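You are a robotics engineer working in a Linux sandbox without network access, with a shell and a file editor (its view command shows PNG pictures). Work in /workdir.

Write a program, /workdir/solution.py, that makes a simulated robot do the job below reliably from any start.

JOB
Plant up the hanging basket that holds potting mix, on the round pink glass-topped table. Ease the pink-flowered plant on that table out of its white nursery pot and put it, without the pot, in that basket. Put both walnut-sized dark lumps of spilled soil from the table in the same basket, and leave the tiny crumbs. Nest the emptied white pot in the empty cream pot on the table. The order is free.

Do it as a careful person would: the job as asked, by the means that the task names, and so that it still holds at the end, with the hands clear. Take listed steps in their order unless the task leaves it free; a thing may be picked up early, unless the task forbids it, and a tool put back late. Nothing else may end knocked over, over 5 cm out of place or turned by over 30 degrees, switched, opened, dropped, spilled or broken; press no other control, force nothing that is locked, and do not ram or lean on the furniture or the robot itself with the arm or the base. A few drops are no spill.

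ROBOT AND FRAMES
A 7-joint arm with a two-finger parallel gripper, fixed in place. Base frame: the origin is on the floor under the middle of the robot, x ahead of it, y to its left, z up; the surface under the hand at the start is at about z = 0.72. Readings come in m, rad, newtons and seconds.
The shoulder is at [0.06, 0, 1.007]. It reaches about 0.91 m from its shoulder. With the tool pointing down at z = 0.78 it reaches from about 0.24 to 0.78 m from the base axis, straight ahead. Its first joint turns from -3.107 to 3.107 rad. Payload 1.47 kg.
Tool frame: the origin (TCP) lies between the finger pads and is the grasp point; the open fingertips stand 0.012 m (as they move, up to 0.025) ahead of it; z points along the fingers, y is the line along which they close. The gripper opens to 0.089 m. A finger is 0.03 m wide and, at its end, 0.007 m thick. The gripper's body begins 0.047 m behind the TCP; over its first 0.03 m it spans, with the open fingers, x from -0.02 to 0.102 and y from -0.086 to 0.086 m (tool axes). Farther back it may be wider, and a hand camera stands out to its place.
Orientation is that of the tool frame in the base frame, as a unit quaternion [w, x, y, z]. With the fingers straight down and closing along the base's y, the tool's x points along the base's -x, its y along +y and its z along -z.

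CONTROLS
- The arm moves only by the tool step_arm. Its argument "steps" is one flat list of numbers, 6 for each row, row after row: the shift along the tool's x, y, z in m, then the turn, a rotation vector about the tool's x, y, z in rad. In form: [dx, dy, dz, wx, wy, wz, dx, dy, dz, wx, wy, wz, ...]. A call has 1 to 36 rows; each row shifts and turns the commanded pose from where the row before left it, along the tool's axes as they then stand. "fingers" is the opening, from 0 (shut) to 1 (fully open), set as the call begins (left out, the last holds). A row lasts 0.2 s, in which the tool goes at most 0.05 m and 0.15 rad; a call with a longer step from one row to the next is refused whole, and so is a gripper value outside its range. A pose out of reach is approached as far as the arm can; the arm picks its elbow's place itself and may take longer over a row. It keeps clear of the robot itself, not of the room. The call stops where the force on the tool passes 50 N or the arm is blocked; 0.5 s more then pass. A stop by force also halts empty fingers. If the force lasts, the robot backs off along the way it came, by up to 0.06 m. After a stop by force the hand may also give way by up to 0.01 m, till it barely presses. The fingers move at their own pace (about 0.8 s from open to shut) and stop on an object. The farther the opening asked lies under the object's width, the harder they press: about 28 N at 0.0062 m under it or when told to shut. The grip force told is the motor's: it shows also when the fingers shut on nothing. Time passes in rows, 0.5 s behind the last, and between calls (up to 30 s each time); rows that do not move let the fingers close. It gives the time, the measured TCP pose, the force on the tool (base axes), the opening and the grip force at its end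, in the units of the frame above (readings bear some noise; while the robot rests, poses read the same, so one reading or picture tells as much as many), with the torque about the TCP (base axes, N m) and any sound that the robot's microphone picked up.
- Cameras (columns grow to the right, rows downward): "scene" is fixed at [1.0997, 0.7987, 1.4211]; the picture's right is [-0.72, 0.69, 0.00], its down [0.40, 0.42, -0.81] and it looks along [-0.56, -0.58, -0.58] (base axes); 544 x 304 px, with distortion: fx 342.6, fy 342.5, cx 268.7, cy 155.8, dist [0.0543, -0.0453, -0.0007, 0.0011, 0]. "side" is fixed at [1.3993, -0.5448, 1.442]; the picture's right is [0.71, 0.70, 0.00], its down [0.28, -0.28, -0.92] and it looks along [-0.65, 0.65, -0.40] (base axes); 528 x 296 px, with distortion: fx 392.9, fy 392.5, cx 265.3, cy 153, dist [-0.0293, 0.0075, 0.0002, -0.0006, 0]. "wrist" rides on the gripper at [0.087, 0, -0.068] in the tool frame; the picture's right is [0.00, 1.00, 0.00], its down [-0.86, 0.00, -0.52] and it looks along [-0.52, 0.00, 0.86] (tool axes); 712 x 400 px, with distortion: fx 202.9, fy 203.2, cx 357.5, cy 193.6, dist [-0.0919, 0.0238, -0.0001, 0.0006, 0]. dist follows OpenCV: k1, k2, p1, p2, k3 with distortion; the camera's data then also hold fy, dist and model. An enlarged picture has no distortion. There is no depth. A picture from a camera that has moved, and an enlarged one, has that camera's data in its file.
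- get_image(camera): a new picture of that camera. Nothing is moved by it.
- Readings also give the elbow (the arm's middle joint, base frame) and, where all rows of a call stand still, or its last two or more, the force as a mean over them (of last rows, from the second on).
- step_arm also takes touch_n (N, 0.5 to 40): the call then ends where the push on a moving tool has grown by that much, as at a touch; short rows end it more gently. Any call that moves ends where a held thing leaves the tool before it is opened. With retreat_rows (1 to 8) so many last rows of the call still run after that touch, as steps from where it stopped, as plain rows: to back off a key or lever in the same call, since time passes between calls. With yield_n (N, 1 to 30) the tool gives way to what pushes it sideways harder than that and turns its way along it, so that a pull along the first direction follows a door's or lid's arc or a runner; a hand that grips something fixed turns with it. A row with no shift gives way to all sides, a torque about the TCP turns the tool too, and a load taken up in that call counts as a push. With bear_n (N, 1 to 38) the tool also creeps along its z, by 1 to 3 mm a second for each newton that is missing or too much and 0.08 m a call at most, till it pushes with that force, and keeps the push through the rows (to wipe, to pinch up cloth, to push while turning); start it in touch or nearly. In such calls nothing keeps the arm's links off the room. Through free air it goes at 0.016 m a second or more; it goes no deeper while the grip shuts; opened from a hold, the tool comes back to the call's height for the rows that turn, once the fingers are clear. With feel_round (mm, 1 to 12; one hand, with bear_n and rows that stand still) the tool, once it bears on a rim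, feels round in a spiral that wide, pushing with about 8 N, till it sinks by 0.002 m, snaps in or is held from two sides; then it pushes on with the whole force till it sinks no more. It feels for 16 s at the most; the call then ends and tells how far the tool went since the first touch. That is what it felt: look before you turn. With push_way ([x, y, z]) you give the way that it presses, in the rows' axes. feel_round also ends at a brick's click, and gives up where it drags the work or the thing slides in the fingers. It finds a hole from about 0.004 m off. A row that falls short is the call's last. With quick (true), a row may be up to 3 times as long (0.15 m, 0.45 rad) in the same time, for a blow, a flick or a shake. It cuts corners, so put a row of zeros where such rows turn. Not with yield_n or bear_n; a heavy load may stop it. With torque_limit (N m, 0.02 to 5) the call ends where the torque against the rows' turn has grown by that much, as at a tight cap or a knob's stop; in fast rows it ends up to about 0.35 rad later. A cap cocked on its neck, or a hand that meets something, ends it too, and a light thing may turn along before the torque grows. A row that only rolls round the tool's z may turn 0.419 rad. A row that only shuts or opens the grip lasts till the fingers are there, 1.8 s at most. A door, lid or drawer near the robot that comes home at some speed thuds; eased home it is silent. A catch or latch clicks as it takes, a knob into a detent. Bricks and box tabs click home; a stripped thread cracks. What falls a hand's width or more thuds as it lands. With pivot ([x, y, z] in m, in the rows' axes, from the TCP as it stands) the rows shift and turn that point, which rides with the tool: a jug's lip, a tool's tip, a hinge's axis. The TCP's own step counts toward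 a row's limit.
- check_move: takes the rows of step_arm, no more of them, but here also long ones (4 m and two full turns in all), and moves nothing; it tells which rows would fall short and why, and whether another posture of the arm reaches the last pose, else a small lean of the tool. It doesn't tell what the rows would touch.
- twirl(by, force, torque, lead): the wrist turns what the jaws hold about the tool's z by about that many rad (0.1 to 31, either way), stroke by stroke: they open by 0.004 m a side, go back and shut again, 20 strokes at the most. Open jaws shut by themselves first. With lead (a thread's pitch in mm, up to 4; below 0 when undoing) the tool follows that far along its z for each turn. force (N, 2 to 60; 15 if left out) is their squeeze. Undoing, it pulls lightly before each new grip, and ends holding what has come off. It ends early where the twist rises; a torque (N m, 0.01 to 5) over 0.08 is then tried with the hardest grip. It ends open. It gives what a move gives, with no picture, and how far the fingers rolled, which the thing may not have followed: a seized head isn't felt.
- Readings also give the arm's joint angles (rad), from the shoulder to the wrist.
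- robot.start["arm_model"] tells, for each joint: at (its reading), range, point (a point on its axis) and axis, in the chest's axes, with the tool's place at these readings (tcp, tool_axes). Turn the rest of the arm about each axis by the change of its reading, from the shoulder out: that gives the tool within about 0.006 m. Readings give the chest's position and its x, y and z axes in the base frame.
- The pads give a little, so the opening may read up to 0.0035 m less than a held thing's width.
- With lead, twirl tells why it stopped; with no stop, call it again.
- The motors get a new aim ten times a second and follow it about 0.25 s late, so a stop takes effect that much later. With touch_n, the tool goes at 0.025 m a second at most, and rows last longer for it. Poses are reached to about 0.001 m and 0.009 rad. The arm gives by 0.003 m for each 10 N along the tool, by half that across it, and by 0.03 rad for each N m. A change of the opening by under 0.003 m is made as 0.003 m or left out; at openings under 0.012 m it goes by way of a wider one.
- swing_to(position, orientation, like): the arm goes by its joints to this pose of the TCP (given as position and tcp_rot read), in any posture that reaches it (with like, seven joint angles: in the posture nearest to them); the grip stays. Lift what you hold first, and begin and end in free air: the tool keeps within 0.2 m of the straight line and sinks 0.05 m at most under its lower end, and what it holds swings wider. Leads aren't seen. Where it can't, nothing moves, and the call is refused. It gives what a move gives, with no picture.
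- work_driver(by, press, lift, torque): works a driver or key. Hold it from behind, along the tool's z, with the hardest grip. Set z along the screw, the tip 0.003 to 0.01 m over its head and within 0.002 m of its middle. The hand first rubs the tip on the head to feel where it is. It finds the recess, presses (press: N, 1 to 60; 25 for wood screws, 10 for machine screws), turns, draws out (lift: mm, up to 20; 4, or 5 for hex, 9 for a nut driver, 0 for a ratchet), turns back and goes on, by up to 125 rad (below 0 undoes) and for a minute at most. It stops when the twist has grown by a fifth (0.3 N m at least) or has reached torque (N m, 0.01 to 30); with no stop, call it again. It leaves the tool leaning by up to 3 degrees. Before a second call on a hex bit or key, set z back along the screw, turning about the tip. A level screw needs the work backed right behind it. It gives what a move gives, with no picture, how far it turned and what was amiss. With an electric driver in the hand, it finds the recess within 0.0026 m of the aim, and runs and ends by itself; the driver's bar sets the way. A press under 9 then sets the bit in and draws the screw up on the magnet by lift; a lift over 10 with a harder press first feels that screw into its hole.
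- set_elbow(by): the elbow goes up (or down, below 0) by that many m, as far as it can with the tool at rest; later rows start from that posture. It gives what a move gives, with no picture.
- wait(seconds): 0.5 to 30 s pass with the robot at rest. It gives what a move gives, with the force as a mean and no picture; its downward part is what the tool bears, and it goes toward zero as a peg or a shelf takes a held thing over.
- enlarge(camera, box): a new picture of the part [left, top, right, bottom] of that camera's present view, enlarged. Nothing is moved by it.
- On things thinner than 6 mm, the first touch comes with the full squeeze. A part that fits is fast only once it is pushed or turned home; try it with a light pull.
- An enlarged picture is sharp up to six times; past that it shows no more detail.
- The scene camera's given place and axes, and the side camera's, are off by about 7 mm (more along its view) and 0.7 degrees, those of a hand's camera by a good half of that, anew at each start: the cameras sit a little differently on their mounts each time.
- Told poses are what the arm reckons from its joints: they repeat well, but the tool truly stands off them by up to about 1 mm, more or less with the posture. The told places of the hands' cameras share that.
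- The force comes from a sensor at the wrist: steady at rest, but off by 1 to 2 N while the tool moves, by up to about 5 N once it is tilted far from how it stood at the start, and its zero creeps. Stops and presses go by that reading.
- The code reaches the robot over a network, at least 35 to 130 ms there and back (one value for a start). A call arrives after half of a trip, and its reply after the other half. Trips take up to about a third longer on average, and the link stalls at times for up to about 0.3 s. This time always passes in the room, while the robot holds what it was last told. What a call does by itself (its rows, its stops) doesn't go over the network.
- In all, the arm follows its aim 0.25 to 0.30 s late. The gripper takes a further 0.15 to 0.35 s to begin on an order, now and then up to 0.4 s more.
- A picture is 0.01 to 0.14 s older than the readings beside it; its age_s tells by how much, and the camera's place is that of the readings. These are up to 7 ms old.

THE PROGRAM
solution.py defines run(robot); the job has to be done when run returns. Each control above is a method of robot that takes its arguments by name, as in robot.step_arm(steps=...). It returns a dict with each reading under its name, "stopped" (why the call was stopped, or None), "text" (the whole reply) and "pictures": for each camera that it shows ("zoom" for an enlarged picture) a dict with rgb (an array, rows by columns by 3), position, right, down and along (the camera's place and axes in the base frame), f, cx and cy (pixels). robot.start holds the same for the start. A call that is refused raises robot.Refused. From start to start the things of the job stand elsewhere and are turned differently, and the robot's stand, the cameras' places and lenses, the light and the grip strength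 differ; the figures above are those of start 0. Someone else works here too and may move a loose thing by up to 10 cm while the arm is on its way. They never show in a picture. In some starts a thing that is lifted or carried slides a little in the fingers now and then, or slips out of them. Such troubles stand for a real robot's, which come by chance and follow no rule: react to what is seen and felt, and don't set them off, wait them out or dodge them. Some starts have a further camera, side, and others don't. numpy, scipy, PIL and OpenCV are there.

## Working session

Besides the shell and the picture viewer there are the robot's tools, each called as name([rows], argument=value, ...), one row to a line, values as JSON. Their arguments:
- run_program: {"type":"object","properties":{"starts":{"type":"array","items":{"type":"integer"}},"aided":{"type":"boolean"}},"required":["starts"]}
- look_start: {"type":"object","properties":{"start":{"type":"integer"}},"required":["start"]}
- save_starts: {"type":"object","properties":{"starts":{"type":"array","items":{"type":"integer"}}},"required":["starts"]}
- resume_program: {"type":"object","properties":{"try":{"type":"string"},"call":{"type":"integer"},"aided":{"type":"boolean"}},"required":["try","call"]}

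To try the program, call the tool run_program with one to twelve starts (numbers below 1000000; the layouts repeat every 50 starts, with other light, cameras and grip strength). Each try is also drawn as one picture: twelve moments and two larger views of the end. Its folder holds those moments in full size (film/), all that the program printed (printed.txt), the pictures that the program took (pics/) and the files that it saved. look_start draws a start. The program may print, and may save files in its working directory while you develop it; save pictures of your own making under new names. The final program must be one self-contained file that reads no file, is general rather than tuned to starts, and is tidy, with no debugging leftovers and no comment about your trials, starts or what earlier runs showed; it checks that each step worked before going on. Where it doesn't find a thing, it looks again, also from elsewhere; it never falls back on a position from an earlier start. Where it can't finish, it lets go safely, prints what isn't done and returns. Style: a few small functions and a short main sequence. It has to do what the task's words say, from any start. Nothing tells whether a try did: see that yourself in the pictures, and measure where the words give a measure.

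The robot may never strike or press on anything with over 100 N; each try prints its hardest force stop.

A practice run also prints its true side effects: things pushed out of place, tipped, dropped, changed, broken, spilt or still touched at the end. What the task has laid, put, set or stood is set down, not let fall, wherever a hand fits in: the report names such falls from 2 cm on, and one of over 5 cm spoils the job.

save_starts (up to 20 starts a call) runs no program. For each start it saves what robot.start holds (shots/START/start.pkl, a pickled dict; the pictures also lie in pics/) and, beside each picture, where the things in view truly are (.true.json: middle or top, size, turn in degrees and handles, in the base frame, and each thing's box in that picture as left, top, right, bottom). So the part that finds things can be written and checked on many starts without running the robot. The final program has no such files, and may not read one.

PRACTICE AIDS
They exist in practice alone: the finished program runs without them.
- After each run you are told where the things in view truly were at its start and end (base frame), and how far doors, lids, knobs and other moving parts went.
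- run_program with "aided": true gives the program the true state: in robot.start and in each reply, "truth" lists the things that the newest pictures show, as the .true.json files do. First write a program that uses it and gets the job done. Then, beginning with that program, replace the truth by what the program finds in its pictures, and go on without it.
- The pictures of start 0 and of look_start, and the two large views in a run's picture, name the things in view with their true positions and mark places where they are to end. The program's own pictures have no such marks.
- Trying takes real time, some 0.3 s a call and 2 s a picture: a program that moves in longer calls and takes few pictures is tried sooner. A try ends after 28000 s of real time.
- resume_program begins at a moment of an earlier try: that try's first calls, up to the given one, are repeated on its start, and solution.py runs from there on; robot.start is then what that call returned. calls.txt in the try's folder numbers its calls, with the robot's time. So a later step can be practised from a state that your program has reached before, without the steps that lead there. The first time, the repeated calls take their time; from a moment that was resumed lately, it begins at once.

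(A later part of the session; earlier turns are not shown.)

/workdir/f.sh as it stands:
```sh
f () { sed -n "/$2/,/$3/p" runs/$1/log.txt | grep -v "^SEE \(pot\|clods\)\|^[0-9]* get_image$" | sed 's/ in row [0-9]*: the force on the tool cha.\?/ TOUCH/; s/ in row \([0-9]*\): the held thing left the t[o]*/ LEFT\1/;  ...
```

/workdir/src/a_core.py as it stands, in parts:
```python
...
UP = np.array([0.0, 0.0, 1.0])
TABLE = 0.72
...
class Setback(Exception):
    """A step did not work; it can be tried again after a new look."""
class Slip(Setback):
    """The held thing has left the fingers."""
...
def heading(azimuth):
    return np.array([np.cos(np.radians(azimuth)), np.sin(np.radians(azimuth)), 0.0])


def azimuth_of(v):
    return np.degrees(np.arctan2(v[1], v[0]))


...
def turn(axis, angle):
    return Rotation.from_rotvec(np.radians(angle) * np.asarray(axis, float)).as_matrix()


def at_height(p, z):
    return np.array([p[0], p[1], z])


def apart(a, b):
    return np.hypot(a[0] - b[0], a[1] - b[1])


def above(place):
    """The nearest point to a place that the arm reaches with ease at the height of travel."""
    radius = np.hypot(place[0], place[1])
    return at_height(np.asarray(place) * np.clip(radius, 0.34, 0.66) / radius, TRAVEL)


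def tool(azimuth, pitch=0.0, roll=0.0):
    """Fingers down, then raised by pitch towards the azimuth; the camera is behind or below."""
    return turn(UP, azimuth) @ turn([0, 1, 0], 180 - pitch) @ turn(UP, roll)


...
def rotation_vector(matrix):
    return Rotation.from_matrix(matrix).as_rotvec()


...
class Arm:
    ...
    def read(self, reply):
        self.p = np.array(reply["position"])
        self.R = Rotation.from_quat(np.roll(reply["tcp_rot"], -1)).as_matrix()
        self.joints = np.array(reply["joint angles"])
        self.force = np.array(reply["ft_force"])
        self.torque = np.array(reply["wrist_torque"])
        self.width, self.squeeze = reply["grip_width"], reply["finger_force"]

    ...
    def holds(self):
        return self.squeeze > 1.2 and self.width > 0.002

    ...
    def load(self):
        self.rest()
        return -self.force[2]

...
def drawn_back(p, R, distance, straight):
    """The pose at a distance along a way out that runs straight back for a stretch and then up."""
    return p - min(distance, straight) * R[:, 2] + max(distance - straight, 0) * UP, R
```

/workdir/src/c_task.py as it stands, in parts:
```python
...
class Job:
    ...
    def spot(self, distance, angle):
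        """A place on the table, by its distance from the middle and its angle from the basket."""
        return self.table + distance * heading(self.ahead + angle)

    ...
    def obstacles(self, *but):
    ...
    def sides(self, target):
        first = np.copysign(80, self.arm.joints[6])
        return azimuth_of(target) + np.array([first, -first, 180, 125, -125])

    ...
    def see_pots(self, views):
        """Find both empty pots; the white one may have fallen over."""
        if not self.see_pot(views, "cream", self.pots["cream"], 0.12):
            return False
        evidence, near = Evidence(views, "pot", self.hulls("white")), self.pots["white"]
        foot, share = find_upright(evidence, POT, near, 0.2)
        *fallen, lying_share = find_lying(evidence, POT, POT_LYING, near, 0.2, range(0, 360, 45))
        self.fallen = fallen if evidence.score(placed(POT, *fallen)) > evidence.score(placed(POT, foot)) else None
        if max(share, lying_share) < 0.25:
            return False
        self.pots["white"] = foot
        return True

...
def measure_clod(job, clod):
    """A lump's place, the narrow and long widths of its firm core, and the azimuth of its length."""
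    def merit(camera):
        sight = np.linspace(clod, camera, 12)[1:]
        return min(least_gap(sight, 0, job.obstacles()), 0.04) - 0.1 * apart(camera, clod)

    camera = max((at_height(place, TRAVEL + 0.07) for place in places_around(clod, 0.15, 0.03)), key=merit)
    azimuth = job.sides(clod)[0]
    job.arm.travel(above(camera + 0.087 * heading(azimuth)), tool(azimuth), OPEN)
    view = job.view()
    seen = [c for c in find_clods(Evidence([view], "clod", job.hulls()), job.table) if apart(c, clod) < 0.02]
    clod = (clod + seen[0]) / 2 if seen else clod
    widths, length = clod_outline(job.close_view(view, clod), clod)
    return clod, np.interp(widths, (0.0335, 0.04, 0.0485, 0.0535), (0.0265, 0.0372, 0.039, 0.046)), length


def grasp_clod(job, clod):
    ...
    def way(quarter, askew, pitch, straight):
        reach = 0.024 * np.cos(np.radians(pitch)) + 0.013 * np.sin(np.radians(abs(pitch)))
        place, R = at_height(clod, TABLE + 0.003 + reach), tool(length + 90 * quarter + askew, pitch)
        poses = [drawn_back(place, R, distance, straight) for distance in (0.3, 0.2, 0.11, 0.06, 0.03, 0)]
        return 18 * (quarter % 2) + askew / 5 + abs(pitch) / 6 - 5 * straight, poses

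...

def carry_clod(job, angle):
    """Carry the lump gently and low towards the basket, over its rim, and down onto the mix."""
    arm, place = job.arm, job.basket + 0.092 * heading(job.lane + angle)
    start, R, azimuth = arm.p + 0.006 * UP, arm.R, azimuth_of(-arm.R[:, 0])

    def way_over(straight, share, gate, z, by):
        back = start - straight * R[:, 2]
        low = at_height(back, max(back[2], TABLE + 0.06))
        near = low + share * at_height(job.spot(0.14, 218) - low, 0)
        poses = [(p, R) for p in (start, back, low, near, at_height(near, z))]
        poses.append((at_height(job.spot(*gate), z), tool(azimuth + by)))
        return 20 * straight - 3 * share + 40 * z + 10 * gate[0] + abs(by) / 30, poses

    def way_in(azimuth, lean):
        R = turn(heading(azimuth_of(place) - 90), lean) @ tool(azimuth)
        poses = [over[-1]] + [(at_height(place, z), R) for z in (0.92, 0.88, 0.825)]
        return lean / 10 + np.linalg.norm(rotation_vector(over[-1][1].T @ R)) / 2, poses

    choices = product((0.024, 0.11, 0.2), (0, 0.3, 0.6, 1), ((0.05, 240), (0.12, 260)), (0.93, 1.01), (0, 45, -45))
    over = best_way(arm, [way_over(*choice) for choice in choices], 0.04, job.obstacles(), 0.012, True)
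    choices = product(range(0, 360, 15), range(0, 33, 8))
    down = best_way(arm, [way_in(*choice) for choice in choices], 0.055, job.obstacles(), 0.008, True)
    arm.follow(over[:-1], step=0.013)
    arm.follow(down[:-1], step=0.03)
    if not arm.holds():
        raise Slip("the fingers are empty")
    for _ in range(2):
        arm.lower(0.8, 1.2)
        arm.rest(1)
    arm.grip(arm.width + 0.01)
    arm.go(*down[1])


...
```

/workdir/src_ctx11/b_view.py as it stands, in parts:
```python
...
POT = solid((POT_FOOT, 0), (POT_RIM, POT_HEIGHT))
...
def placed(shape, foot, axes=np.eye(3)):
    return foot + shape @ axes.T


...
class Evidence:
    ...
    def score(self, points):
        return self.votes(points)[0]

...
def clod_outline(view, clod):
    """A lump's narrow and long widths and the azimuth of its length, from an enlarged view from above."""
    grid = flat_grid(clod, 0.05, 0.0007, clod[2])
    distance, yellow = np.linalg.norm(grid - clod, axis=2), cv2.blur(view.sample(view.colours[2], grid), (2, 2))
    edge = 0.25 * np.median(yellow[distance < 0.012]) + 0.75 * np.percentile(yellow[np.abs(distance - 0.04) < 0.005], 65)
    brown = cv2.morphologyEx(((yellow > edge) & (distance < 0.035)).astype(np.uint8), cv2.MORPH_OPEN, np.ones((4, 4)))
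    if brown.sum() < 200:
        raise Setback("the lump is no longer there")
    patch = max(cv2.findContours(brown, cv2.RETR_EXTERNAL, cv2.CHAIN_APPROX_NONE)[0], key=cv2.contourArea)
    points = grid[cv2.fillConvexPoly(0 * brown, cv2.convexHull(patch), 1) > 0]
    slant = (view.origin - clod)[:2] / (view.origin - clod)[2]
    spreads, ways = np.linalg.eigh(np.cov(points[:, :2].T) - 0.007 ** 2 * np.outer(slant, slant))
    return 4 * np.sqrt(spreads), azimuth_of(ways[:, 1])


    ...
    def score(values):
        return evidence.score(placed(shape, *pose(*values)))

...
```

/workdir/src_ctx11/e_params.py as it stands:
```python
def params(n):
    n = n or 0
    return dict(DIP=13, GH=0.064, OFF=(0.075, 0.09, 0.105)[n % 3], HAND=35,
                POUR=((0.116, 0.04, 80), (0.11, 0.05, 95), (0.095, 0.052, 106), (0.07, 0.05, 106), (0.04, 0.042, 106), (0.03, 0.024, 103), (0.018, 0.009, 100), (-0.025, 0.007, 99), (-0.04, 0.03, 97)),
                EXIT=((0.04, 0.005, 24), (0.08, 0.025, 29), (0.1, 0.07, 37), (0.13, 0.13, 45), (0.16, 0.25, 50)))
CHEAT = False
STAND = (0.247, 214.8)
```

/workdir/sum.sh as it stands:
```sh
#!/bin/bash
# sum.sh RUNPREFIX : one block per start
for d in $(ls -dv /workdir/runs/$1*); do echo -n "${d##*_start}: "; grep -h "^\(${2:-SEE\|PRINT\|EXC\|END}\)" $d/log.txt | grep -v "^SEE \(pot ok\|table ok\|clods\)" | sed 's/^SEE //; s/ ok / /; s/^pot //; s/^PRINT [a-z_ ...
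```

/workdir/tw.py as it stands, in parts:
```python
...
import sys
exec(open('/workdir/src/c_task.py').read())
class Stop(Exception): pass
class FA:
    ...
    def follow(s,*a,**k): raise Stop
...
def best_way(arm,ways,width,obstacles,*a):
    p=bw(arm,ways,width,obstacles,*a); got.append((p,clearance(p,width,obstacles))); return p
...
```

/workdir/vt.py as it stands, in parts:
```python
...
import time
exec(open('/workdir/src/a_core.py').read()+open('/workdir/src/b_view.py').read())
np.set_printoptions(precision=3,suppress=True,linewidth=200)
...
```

```bash
cd /workdir && ./sum.sh 102
```

```text
23: cl41 39x46 a-22|g30.8:34.4/12|cl49 47x54 a-3|!the arm fell short|cl49 46x54 a-3|!the arm fell short|cl49 47x54 a-2|!the arm fell short|cl49 47x54 a-4|!the arm fell short|cl49 46x54 a-2|!the arm fell short|cl49 46x54 a-3|!the arm fell short|cl49 47x54 a-5|!the arm fell short|cl49 46x54 a-2|!the arm fell short|cl49 47x54 a-3|!the arm fell short|pots (-5 -9) 0.34 0.20|ball (-8 -0 1) daz 0 tilt 68 branch 105/32 0.77|ball (-4 -3 1) daz -2 tilt 68 branch 50/32 0.69|g79.8:83.2/16|planted  0.84 0.39|PRINT not done: both lumps of soil in the basket|END tilt 26 [0.26 0.35 0.9 ]
24: cl41 42x46 a5|g33.2:38.4/11|cl49 nanx35 a2|EXC 5, in grip2|END tilt 0 [0. 0. 1.]
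25: cl41 41x45 a9|g32.2:36.8/11|cl49 47x52 a-3|g33.5:36.4/11|pots (5 0) 0.34 0.16|ball (5 -1 1) daz 2 tilt 69 branch 30/22 0.72|ball (3 -4 1) daz 3 tilt 69 branch 40/22 0.57|g79.8:85.6/17|planted  0.80 0.27|END tilt 30 [0.27 0.43 0.86]
26: cl49 47x53 a7|g33.4:38.3/10|cl41 41x46 a10|g32.3:36.0/6|pots (-3 -4) 0.40 0.20|ball (-4 -2 0) daz 1 tilt 67 branch 110/30 0.83|ball (-2 -3 0) daz 0 tilt 67 branch 45/30 0.73|g79.8:83.2/20|planted  0.92 0.48|END tilt 9 [0.14 0.08 0.99]
27: cl41 41x45 a5|!the lump is no longer there|cl41 41x45 a11|g32.1:35.3/7|cl49 47x53 a-2|g33.4:36.7/9|!it slipped out of the fingers|pots (3 -1) 0.40 0.15|ball (6 -3 1) daz 1 tilt 68 branch 40/28 0.70|g79.8:82.9/17|planted  0.93 0.34|PRINT not done: both lumps of soil in the basket|END tilt 27 [0.29 0.36 0.89]
28: cl49 46x51 a-9|g33.3:37.4/12|cl41 40x45 a1|gap 4 grasp_clod|g33.0:37.1/12|pots (2 -2) 0.45 0.20|ball (1 -4 1) daz 0 tilt 69 branch 30/26 0.79|ball (-0 -5 1) daz 1 tilt 69 branch 40/26 0.63|g79.8:83.5/18|planted  0.80 0.37|END tilt 27 [0.35 0.3  0.89]
29: cl49 47x52 a-1|g33.5:37.5/12|cl41 42x46 a8|!the arm fell short|cl41 42x46 a10|!the arm fell short|cl41 41x46 a12|!the arm fell short|cl41 42x46 a7|g32.3:35.3/5|pots (0 -2) 0.45 0.19|ball (-0 -2 0) daz -1 tilt 67 branch 40/36 0.83|ball (-1 -2 0) daz -0 tilt 67 branch 45/36 0.79|g79.8:84.8/16|planted  0.98 0.44|END tilt 19 [0.21 0.26 0.94]
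30: cl49 47x53 a1|g33.4:37.2/11|cl41 41x45 a8|g32.1:36.4/10|pots (-1 -0) 0.42 0.55|ball (-3 -2 1) daz 0 tilt 69 branch 30/24 0.77|ball (-2 -1 1) daz 0 tilt 69 branch 35/24 0.62|g79.8:83.6/18|planted  0.81 0.33|END tilt 20 [0.19 0.28 0.94]
```

```bash
cd /workdir && . ./f.sh && grep -n "fell short" runs/102_start23/log.txt | head -3; awk '/cl49 47x54 a-3/{c++} c==1' runs/102_start23/log.txt | head -22 | cut -c1-150; echo; awk '/cl41 42x46 a8/{c++} c==1' runs/102_start29/log.txt | head -14 | cut -c1-150; echo; awk '/cl49 47x53 a-2/{c++} c==1' runs/102_start27/log.txt | head -30 | cut -c1-170
```

```text
58:PRINT gather_clod: the arm fell short
74:PRINT gather_clod: the arm fell short
90:PRINT gather_clod: the arm fell short
SEE cl49 47x54 a-3
way gap 10 grasp_clod
52 (567 126 1069) F-0,0,0 w88.3/0 j 0.3 -0.1 -0.4  out of reach, approached as far as the arm can=row 12 (row 12: the arm is stretched; short by 0.009
PRINT gather_clod: the arm fell short
PHASE stand_clear
53 (453 382 1070) F0,0,0 w88.8/0 j 0.7 0.1 -1.4 
54 (452 382 1070) F0,-0,0 w88.8/0 j 0.7 0.1 -1.4 
55 (453 382 1070) F0,-0,0 w88.8/0 j 0.7 0.1 -1.4 
57 (581 116 1070) F-0,-0,-0 w88.8/0 j 0.3 -0.1 1.5 
58 (580 115 1069) F-0,0,0 w88.8/0 j 0.3 -0.1 1.5 
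59 (580 115 1069) F-0,0,0 w88.8/0 j 0.3 -0.1 1.5 
SEE clods ok (-1 -9) (91 -145)
PHASE grasp_clod
61 (566 198 1070) F-0,-0,0 w88.8/0 j 0.4 -0.0 1.9 
62 (565 197 1070) F-0,0,0 w88.8/0 j 0.4 -0.0 1.9 
63 (565 197 1070) F-0,-0,0 w88.8/0 j 0.4 -0.0 1.9 
SEE cl49 46x54 a-3
way gap 6 grasp_clod
66 (561 140 1069) F-0,-0,0 w88.3/0 j 0.3 0.1 0.2  out of reach, approached as far as the arm can=row 15 (row 15: the arm is stretched; short by 0.003 
PRINT gather_clod: the arm fell short
PHASE stand_clear
67 (580 116 1070) F0,-0,0 w88.8/0 j 0.3 -0.1 1.5 

SEE cl41 42x46 a8
way gap 8 grasp_clod
52 (572 160 1068) F0,-0,-0 w88.5/0 j 0.3 -0.1 -0.5  out of reach, approached as far as the arm can=row 12 (row 12: the arm is stretched; short by 0.00
PRINT gather_clod: the arm fell short
PHASE stand_clear
53 (409 417 1071) F0,-0,-0 w88.5/0 j 0.8 0.0 -1.4 
54 (410 418 1069) F0,0,-0 w88.5/0 j 0.8 0.0 -1.4 
55 (410 418 1069) F0,0,-0 w88.5/0 j 0.8 0.0 -1.4 
57 (562 164 1070) F0,-0,-0 w88.5/0 j 0.3 -0.0 1.5 
58 (561 163 1070) F0,-0,-0 w88.5/0 j 0.3 -0.0 1.5 
59 (561 163 1070) F0,-0,0 w88.5/0 j 0.3 -0.0 1.5 
SEE clods ok (4 -4)
PHASE grasp_clod
61 (522 241 1070) F0,-0,-0 w88.5/0 j 0.4 0.0 1.9 

SEE cl49 47x53 a-2
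way gap 12 grasp_clod
73 (484 67 1069) F1,1,1 w88.5/0 j -0.1 0.0 1.8 
74 (484 66 1020) F1,0,1 w61.6/0 j -0.1 0.0 1.8 
75 (524 128 800) F1,1,0 w61.6/0 j 0.1 0.1 1.2 
76 (524 128 801) F1,1,1 w61.6/0 j 0.1 0.1 1.2 
78 (540 156 751) F1,0,0 w61.6/0 j 0.1 0.2 1.0 
79 (540 156 751) F1,1,1 w45.6/0 j 0.1 0.2 1.0 
80 (540 156 751) F1,1,0 w36.7/9 j 0.1 0.2 1.0 
SEE g33.4:36.7/9
PHASE carry_clod
way gap 18 carry_clod
way gap 16 carry_clod
81 (536 158 927) F1,1,0 w32.8/0 j 0.1 0.1 1.8 in row 26: the held thing left the t cl49(665 -56 664 t61 y-162) heard=thud
82 (536 158 927) F0,0,0 w32.8/0 j 0.1 0.1 1.7  cl49(-437 -719 66 t88 y-150) heard=thud
PRINT gather_clod: it slipped out of the fingers
PHASE stand_clear
83 (497 96 1046) F0,1,0 w32.8/0 j 0.0 0.0 1.9  cl49(-1219 -1220 12 t119 y-110)
84 (497 96 1070) F1,1,0 w32.8/0 j -0.0 0.0 1.9 
85 (604 201 1070) F0,1,-0 w32.8/0 j 0.3 0.0 1.5 
86 (604 201 1070) F0,0,-0 w88.5/0 j 0.3 0.0 1.5 
87 (604 201 1070) F0,0,-0 w88.5/0 j 0.3 0.0 1.5 
89 (447 452 1070) F0,0,0 w88.5/0 j 0.8 0.1 -1.4 
90 (449 452 1070) F0,-0,0 w88.5/0 j 0.8 0.1 -1.4 
91 (449 452 1070) F0,-0,-0 w88.5/0 j 0.8 0.1 -1.4 
SEE clods NO 
93 (561 348 1070) F0,-0,0 w88.5/0 j 0.6 0.0 0.1 
94 (560 348 1069) F1,0,-0 w88.5/0 j 0.6 0.0 0.0 
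95 (560 348 1069) F1,0,-0 w88.5/0 j 0.6 0.0 0.0 
SEE clods NO 
```

```bash
cd /workdir && ls runs/102_start24 | head -40; tail -25 runs/102_start24/log.txt | cut -c1-150 | head -14; python3 - <<'EOF'
import pickle,glob,cv2,numpy as np
fs=sorted(glob.glob('/workdir/runs/102_start24/zoom*.pkl'))
ims=[cv2.resize(pickle.load(open(f,'rb'))['zoom']['rgb'],(400,400)) for f in fs]
sn=sorted(glob.glob('/workdir/runs/102_start24/snap*measure*.pkl'))[-1]
im=pickle.load(open(sn,'rb'))['pic']['rgb']
cv2.imwrite('/workdir/v1.png',np.hstack(ims+[im])[...,::-1])
EOF
```

```text
calls.txt
film
film.png
log.txt
pics
printed.txt
snap01_see_table.pkl
snap02_see_table.pkl
snap03_see_clods.pkl
snap04_see_clods.pkl
snap05_measure_clod.pkl
snap06_grasp_clod.pkl
snap07_see_clods.pkl
snap08_see_clods.pkl
snap09_measure_clod.pkl
snap10_grasp_clod.pkl
solution.py
zoom021.pkl
zoom051.pkl
49 (533 -153 1070) F0,0,-0 w88.8/0 j -0.2 -0.1 -2.2 
SEE cl49 nanx35 a2
way gap 8 grasp_clod
52 (382 -64 1071) F0,0,-1 w88.8/0 j -0.7 -0.1 1.4 
53 (383 -63 982) F0,0,-2 w61.7/0 j -0.7 -0.0 1.2 
54 (450 16 788) F0,0,-2 w61.7/0 j -0.4 0.1 0.5 
55 (449 15 788) F0,0,-1 w61.7/0 j -0.4 0.1 0.5 
57 (478 50 748) F0,0,-1 w61.7/0 j -0.3 0.2 0.4 
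EXC 5, in grip2
    grip(arm, w); who = sys._getframe(1).f_code.co_name
    ~~~~^^^^^^^^
  File "solution.py", line 213, in grip
    self.read(self.robot.step_arm(steps=[0.0] * 6, fingers=float(np.clip(width / OPEN, 0, 1))))
              ~~~~~~~~~~~~~~~~~~~^^^^^^^^^^^^^^^^^^^^^^^^^^^^^^^^^^^^^^^^^^^^^^^^^^^^^^^^^^^^^
```

View /workdir/v1.png

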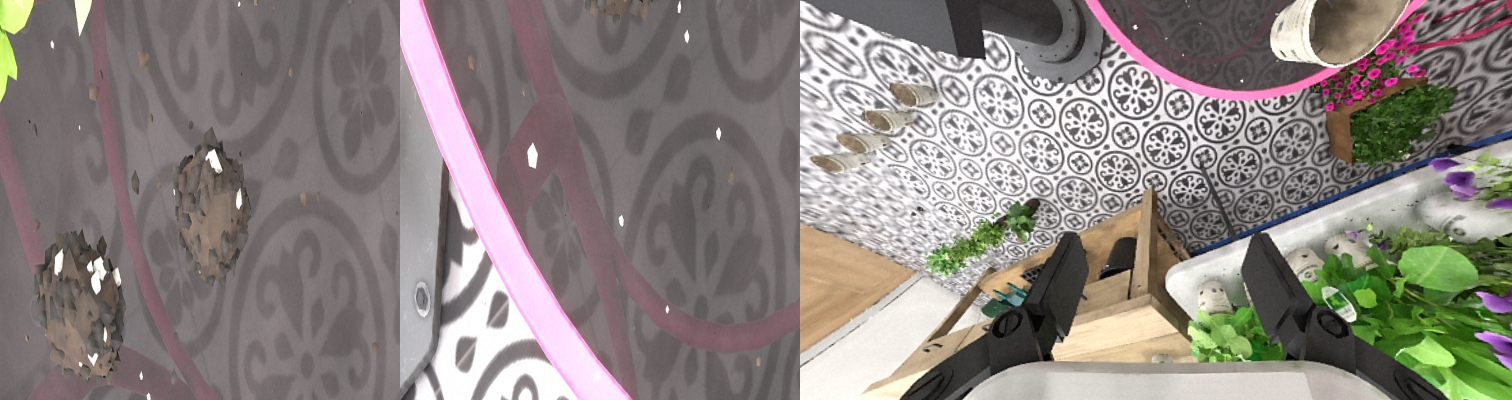

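```bash
cd /workdir && python3 - <<'EOF'
p='src/b_view.py'; s=open(p).read()
s=s.replace("""    if brown.sum() < 200:
        raise Setback("the lump is no longer there")
    patch = max(cv2.findContours(brown, cv2.RETR_EXTERNAL, cv2.CHAIN_APPROX_NONE)[0], key=cv2.contourArea)
""","""    patches = cv2.findContours(brown, cv2.RETR_EXTERNAL, cv2.CHAIN_APPROX_NONE)[0]
    patch = max(patches, key=cv2.contourArea, default=None)
    if patch is None or min(cv2.minAreaRect(patch)[1]) < 30:
        raise Setback("the lump is no longer there")
""")
s=s.replace("return 4 * np.sqrt(spreads), azimuth_of","return 4 * np.sqrt(np.abs(spreads)), azimuth_of")
open(p,'w').write(s)
p='src/c_task.py'; s=open(p).read()
s=s.replace("""    azimuth = job.sides(clod)[0]
""","""    azimuth = next(side for side in job.sides(clod) if (clod - camera) @ heading(side) > -0.035)
""")
s=s.replace("""        place, R = at_height(clod, TABLE + 0.003 + reach), tool(length + 90 * quarter + askew, pitch)
        poses = [drawn_back(place, R, distance, straight) for distance in (0.3, 0.2, 0.11, 0.06, 0.03, 0)]
""","""        place, azimuth = at_height(clod, TABLE + 0.003 + reach), length + 90 * quarter + askew
        poses = [drawn_back(place, tool(azimuth, pitch), distance, straight) for distance in (0.2, 0.11, 0.06, 0.03, 0)]
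        poses.insert(0, (above(poses[0][0]), tool(azimuth)))
""")
old=s[s.index("def carry_clod"):s.index("    if not arm.holds():\n        raise Slip(\"the fingers are empty\")\n    for _ in range(2):")]
new='''def carry_clod(job, angle):
    """Carry the lump low to the basket, in one sweep over its rim, and down onto the mix."""
    arm, place = job.arm, job.basket + 0.092 * heading(job.lane + angle)
    start, R, azimuth = arm.p + 0.006 * UP, arm.R, azimuth_of(-arm.R[:, 0])

    def way_over(straight, share, gate, z, slant):
        back = start - straight * R[:, 2]
        low, gate = at_height(back, max(back[2], TABLE + 0.06)), at_height(job.spot(*gate), z)
        near = low + share * at_height(job.spot(0.12, 222) - low, 0)
        top = at_height(near + slant * (gate - near), z)
        poses = [(p, R) for p in (start, back, low, near, top)] + [(gate, tool(azimuth))]
        return 20 * straight - 3 * share + 40 * z + 10 * apart(gate, job.table) - slant, poses

    def way_in(azimuth, lean):
        R = turn(heading(azimuth_of(place) - 90), lean) @ tool(azimuth)
        poses = [over[-1]] + [(at_height(place, z), R) for z in (0.92, 0.88, 0.825)]
        return lean / 10 + np.linalg.norm(rotation_vector(over[-1][1].T @ R)) / 2, poses

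    choices = product((0.024, 0.11, 0.2), (0, 0.3, 0.6, 1), ((0.05, 240), (0.12, 260)), (0.925, 1.01), (0, 0.5))
    over = best_way(arm, [way_over(*choice) for choice in choices], 0.04, job.obstacles(), 0.012, True)
    choices = product(range(0, 360, 15), range(0, 33, 8))
    down = best_way(arm, [way_in(*choice) for choice in choices], 0.055, job.obstacles(), 0.008, True)
    low = sum(p[2] < TABLE + 0.07 for p, _ in over)
    arm.follow(over[:low], step=0.015)
    arm.follow(over[low:] + down[1:-1], step=0.04, sweep=0.14)
'''
s=s.replace(old,new)
s=s.replace("""        self.fallen = fallen if evidence.score(placed(POT, *fallen)) > evidence.score(placed(POT, foot)) else None
        if max(share, lying_share) < 0.25:
            return False
""","""        self.fallen = fallen if evidence.score(placed(POT, *fallen)) > evidence.score(placed(POT, foot)) else None
        if (lying_share if self.fallen else share) < 0.25:
            return False
""")
open(p,'w').write(s)
p='src/e_params.py'; s=open(p).read()
s=s.replace("(0.075, 0.09, 0.105)[n % 3]","(0.11, 0.1, 0.105)[n % 3]")
open(p,'w').write(s)
EOF
cat tw.py
```

```text
from vt import *
import sys
exec(open('/workdir/src/c_task.py').read())
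class Stop(Exception): pass
class FA:
    def travel(s,*a): raise Stop
    def follow(s,*a,**k): raise Stop
bw=best_way; got=[]
def best_way(arm,ways,width,obstacles,*a):
    p=bw(arm,ways,width,obstacles,*a); got.append((p,clearance(p,width,obstacles))); return p
rng=np.random.default_rng(0); out=[]
from multiprocessing import Pool
def one(n):
    L=layout(n%50); job=Job.__new__(Job); job.arm=arm=FA(); arm.kinematics=Kinematics(pickle.load(open('shots/%d/start.pkl'%(n%50),'rb'))); rng=np.random.default_rng(n)
    job.table,job.basket=L['T'],L['B']; job.ahead=azimuth_of(L['B']-L['T']); job.lane=azimuth_of(L['B'])+42; job.pots=dict(white=L['P'],cream=L['C']); job.plant=(L['P'],np.eye(3))
    C=[t for t in truth(n%50) if t['name']=='soil clod']; res=[]
    for t in C:
        c=at_height(t['centre'],TABLE+0.015); job.clods=[at_height(u['centre'],0.735) for u in C if u is not t]; yaw=t['yaw']
        while n>=50:
            c=at_height(t['centre'],TABLE+0.015)+rng.uniform(0.05,0.1)*heading(rng.uniform(0,360)); yaw=rng.uniform(0,360)
            if apart(c,L['T'])<0.28 and apart(c,L['P'])>0.1 and apart(c,L['C'])>0.085 and apart(c,L['B'])>0.21 and all(apart(c,u)>0.06 for u in job.clods): break
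        globals()['measure_clod']=lambda j,cl:(c,(0.038,0.046),yaw); got.clear(); t0=time.time()
        try: grasp_clod(job,c)
        except Stop: pass
        except Setback: res.append('%d NOROOM dP%.0f dC%.0f'%(n,apart(c,L['P'])*1e3,apart(c,L['C'])*1e3)); continue
        arm.p,arm.R=got[0][0][-1]; dev=(azimuth_of(-arm.R[:,0])-yaw)%180
        try: carry_clod(job,84)
        except Stop: pass
        except Setback: res.append('%d NOCARRY %d'%(n,len(got))); continue
        g=[x[1]*1e3 for x in got]
        res.append(('%d dP%.0f dC%.0f dev%.0f p%.0f gaps %.0f %.0f %.0f t%.1f'%(n,apart(c,L['P'])*1e3,apart(c,L['C'])*1e3,dev,np.degrees(np.arccos(-arm.R[2,2])),*g,time.time()-t0)) if min(g)<-2 else 'ok %d %.1f'%(round(dev),time.time()-t0))
    return res
with Pool(4) as P: R=[r for x in P.map(one,range(100)) for r in x]
print('\n'.join(r for r in R if r[:2]!='ok')); ok=[r.split() for r in R if r[:2]=='ok']; print(len(ok),np.unique([int(r[1]) for r in ok],return_counts=True),max(float(r[2]) for r in ok))
```

```bash
cd /workdir && python3 tw.py && ./b.sh a_core.py b_view.py c_task.py e_params.py d_debug.py
```

```text
20 dP134 dC177 dev125 p24 gaps -2 -3 16 t1.6
22 NOCARRY 1
23 NOCARRY 1
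53 dP250 dC93 dev15 p0 gaps -13 -11 11 t1.6
54 NOCARRY 1
57 dP112 dC205 dev115 p40 gaps -10 -2 17 t1.9
57 NOCARRY 1
58 NOCARRY 1
59 NOCARRY 1
61 dP202 dC136 dev15 p16 gaps -11 -4 8 t1.7
65 NOCARRY 1
72 dP227 dC88 dev25 p8 gaps -11 -11 15 t2.0
73 dP107 dC211 dev15 p48 gaps -2 -5 13 t1.6
73 dP229 dC86 dev5 p8 gaps -10 -8 15 t1.9
78 dP106 dC236 dev95 p48 gaps -9 -11 9 t1.7
80 NOCARRY 1
81 dP213 dC101 dev35 p8 gaps -6 -2 16 t1.6
83 NOCARRY 1
85 dP114 dC268 dev5 p48 gaps 2 -2 17 t1.4
85 NOCARRY 1
86 dP117 dC204 dev5 p32 gaps -1 -3 13 t0.7
86 dP209 dC134 dev5 p8 gaps -14 -12 13 t0.8
178 (array([  5,  15,  25,  35,  95, 105, 115, 125]), array([112,  19,  13,  13,  13,   2,   2,   4])) 2.1
```

```bash
cd /workdir && python3 - <<'EOF'
p='src/c_task.py'; s=open(p).read()
s=s.replace("def way_over(straight, share, gate, z, slant):","def way_over(straight, share, gate, z, slant, by):")
s=s.replace("[(gate, tool(azimuth))]","[(gate, tool(azimuth + by))]")
s=s.replace("10 * apart(gate, job.table) - slant, poses","10 * apart(gate, job.table) - slant + abs(by) / 30, poses")
s=s.replace("""(0.925, 1.01), (0, 0.5))""","""(0.925, 1.01),
                      (0, 0.5), (0, 45, -45))""")
open(p,'w').write(s)
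EOF
python3 tw.py | tail -12 && ./b.sh a_core.py b_view.py c_task.py e_params.py d_debug.py
```

```text
53 dP250 dC93 dev15 p0 gaps -13 -11 11 t2.0
57 dP112 dC205 dev115 p40 gaps -10 -2 17 t1.8
61 dP202 dC136 dev15 p16 gaps -11 -4 8 t2.0
72 dP227 dC88 dev25 p8 gaps -11 -11 15 t2.2
73 dP107 dC211 dev15 p48 gaps -2 -5 13 t1.9
73 dP229 dC86 dev5 p8 gaps -10 -8 15 t2.1
78 dP106 dC236 dev95 p48 gaps -9 -11 9 t2.0
81 dP213 dC101 dev35 p8 gaps -6 -2 16 t2.0
85 dP114 dC268 dev5 p48 gaps 2 -2 17 t1.4
86 dP117 dC204 dev5 p32 gaps -1 -3 13 t1.2
86 dP209 dC134 dev5 p8 gaps -14 -12 13 t0.9
188 (array([  5,  15,  25,  35,  95, 105, 115, 125]), array([118,  21,  14,  13,  13,   2,   2,   5])) 2.4
```

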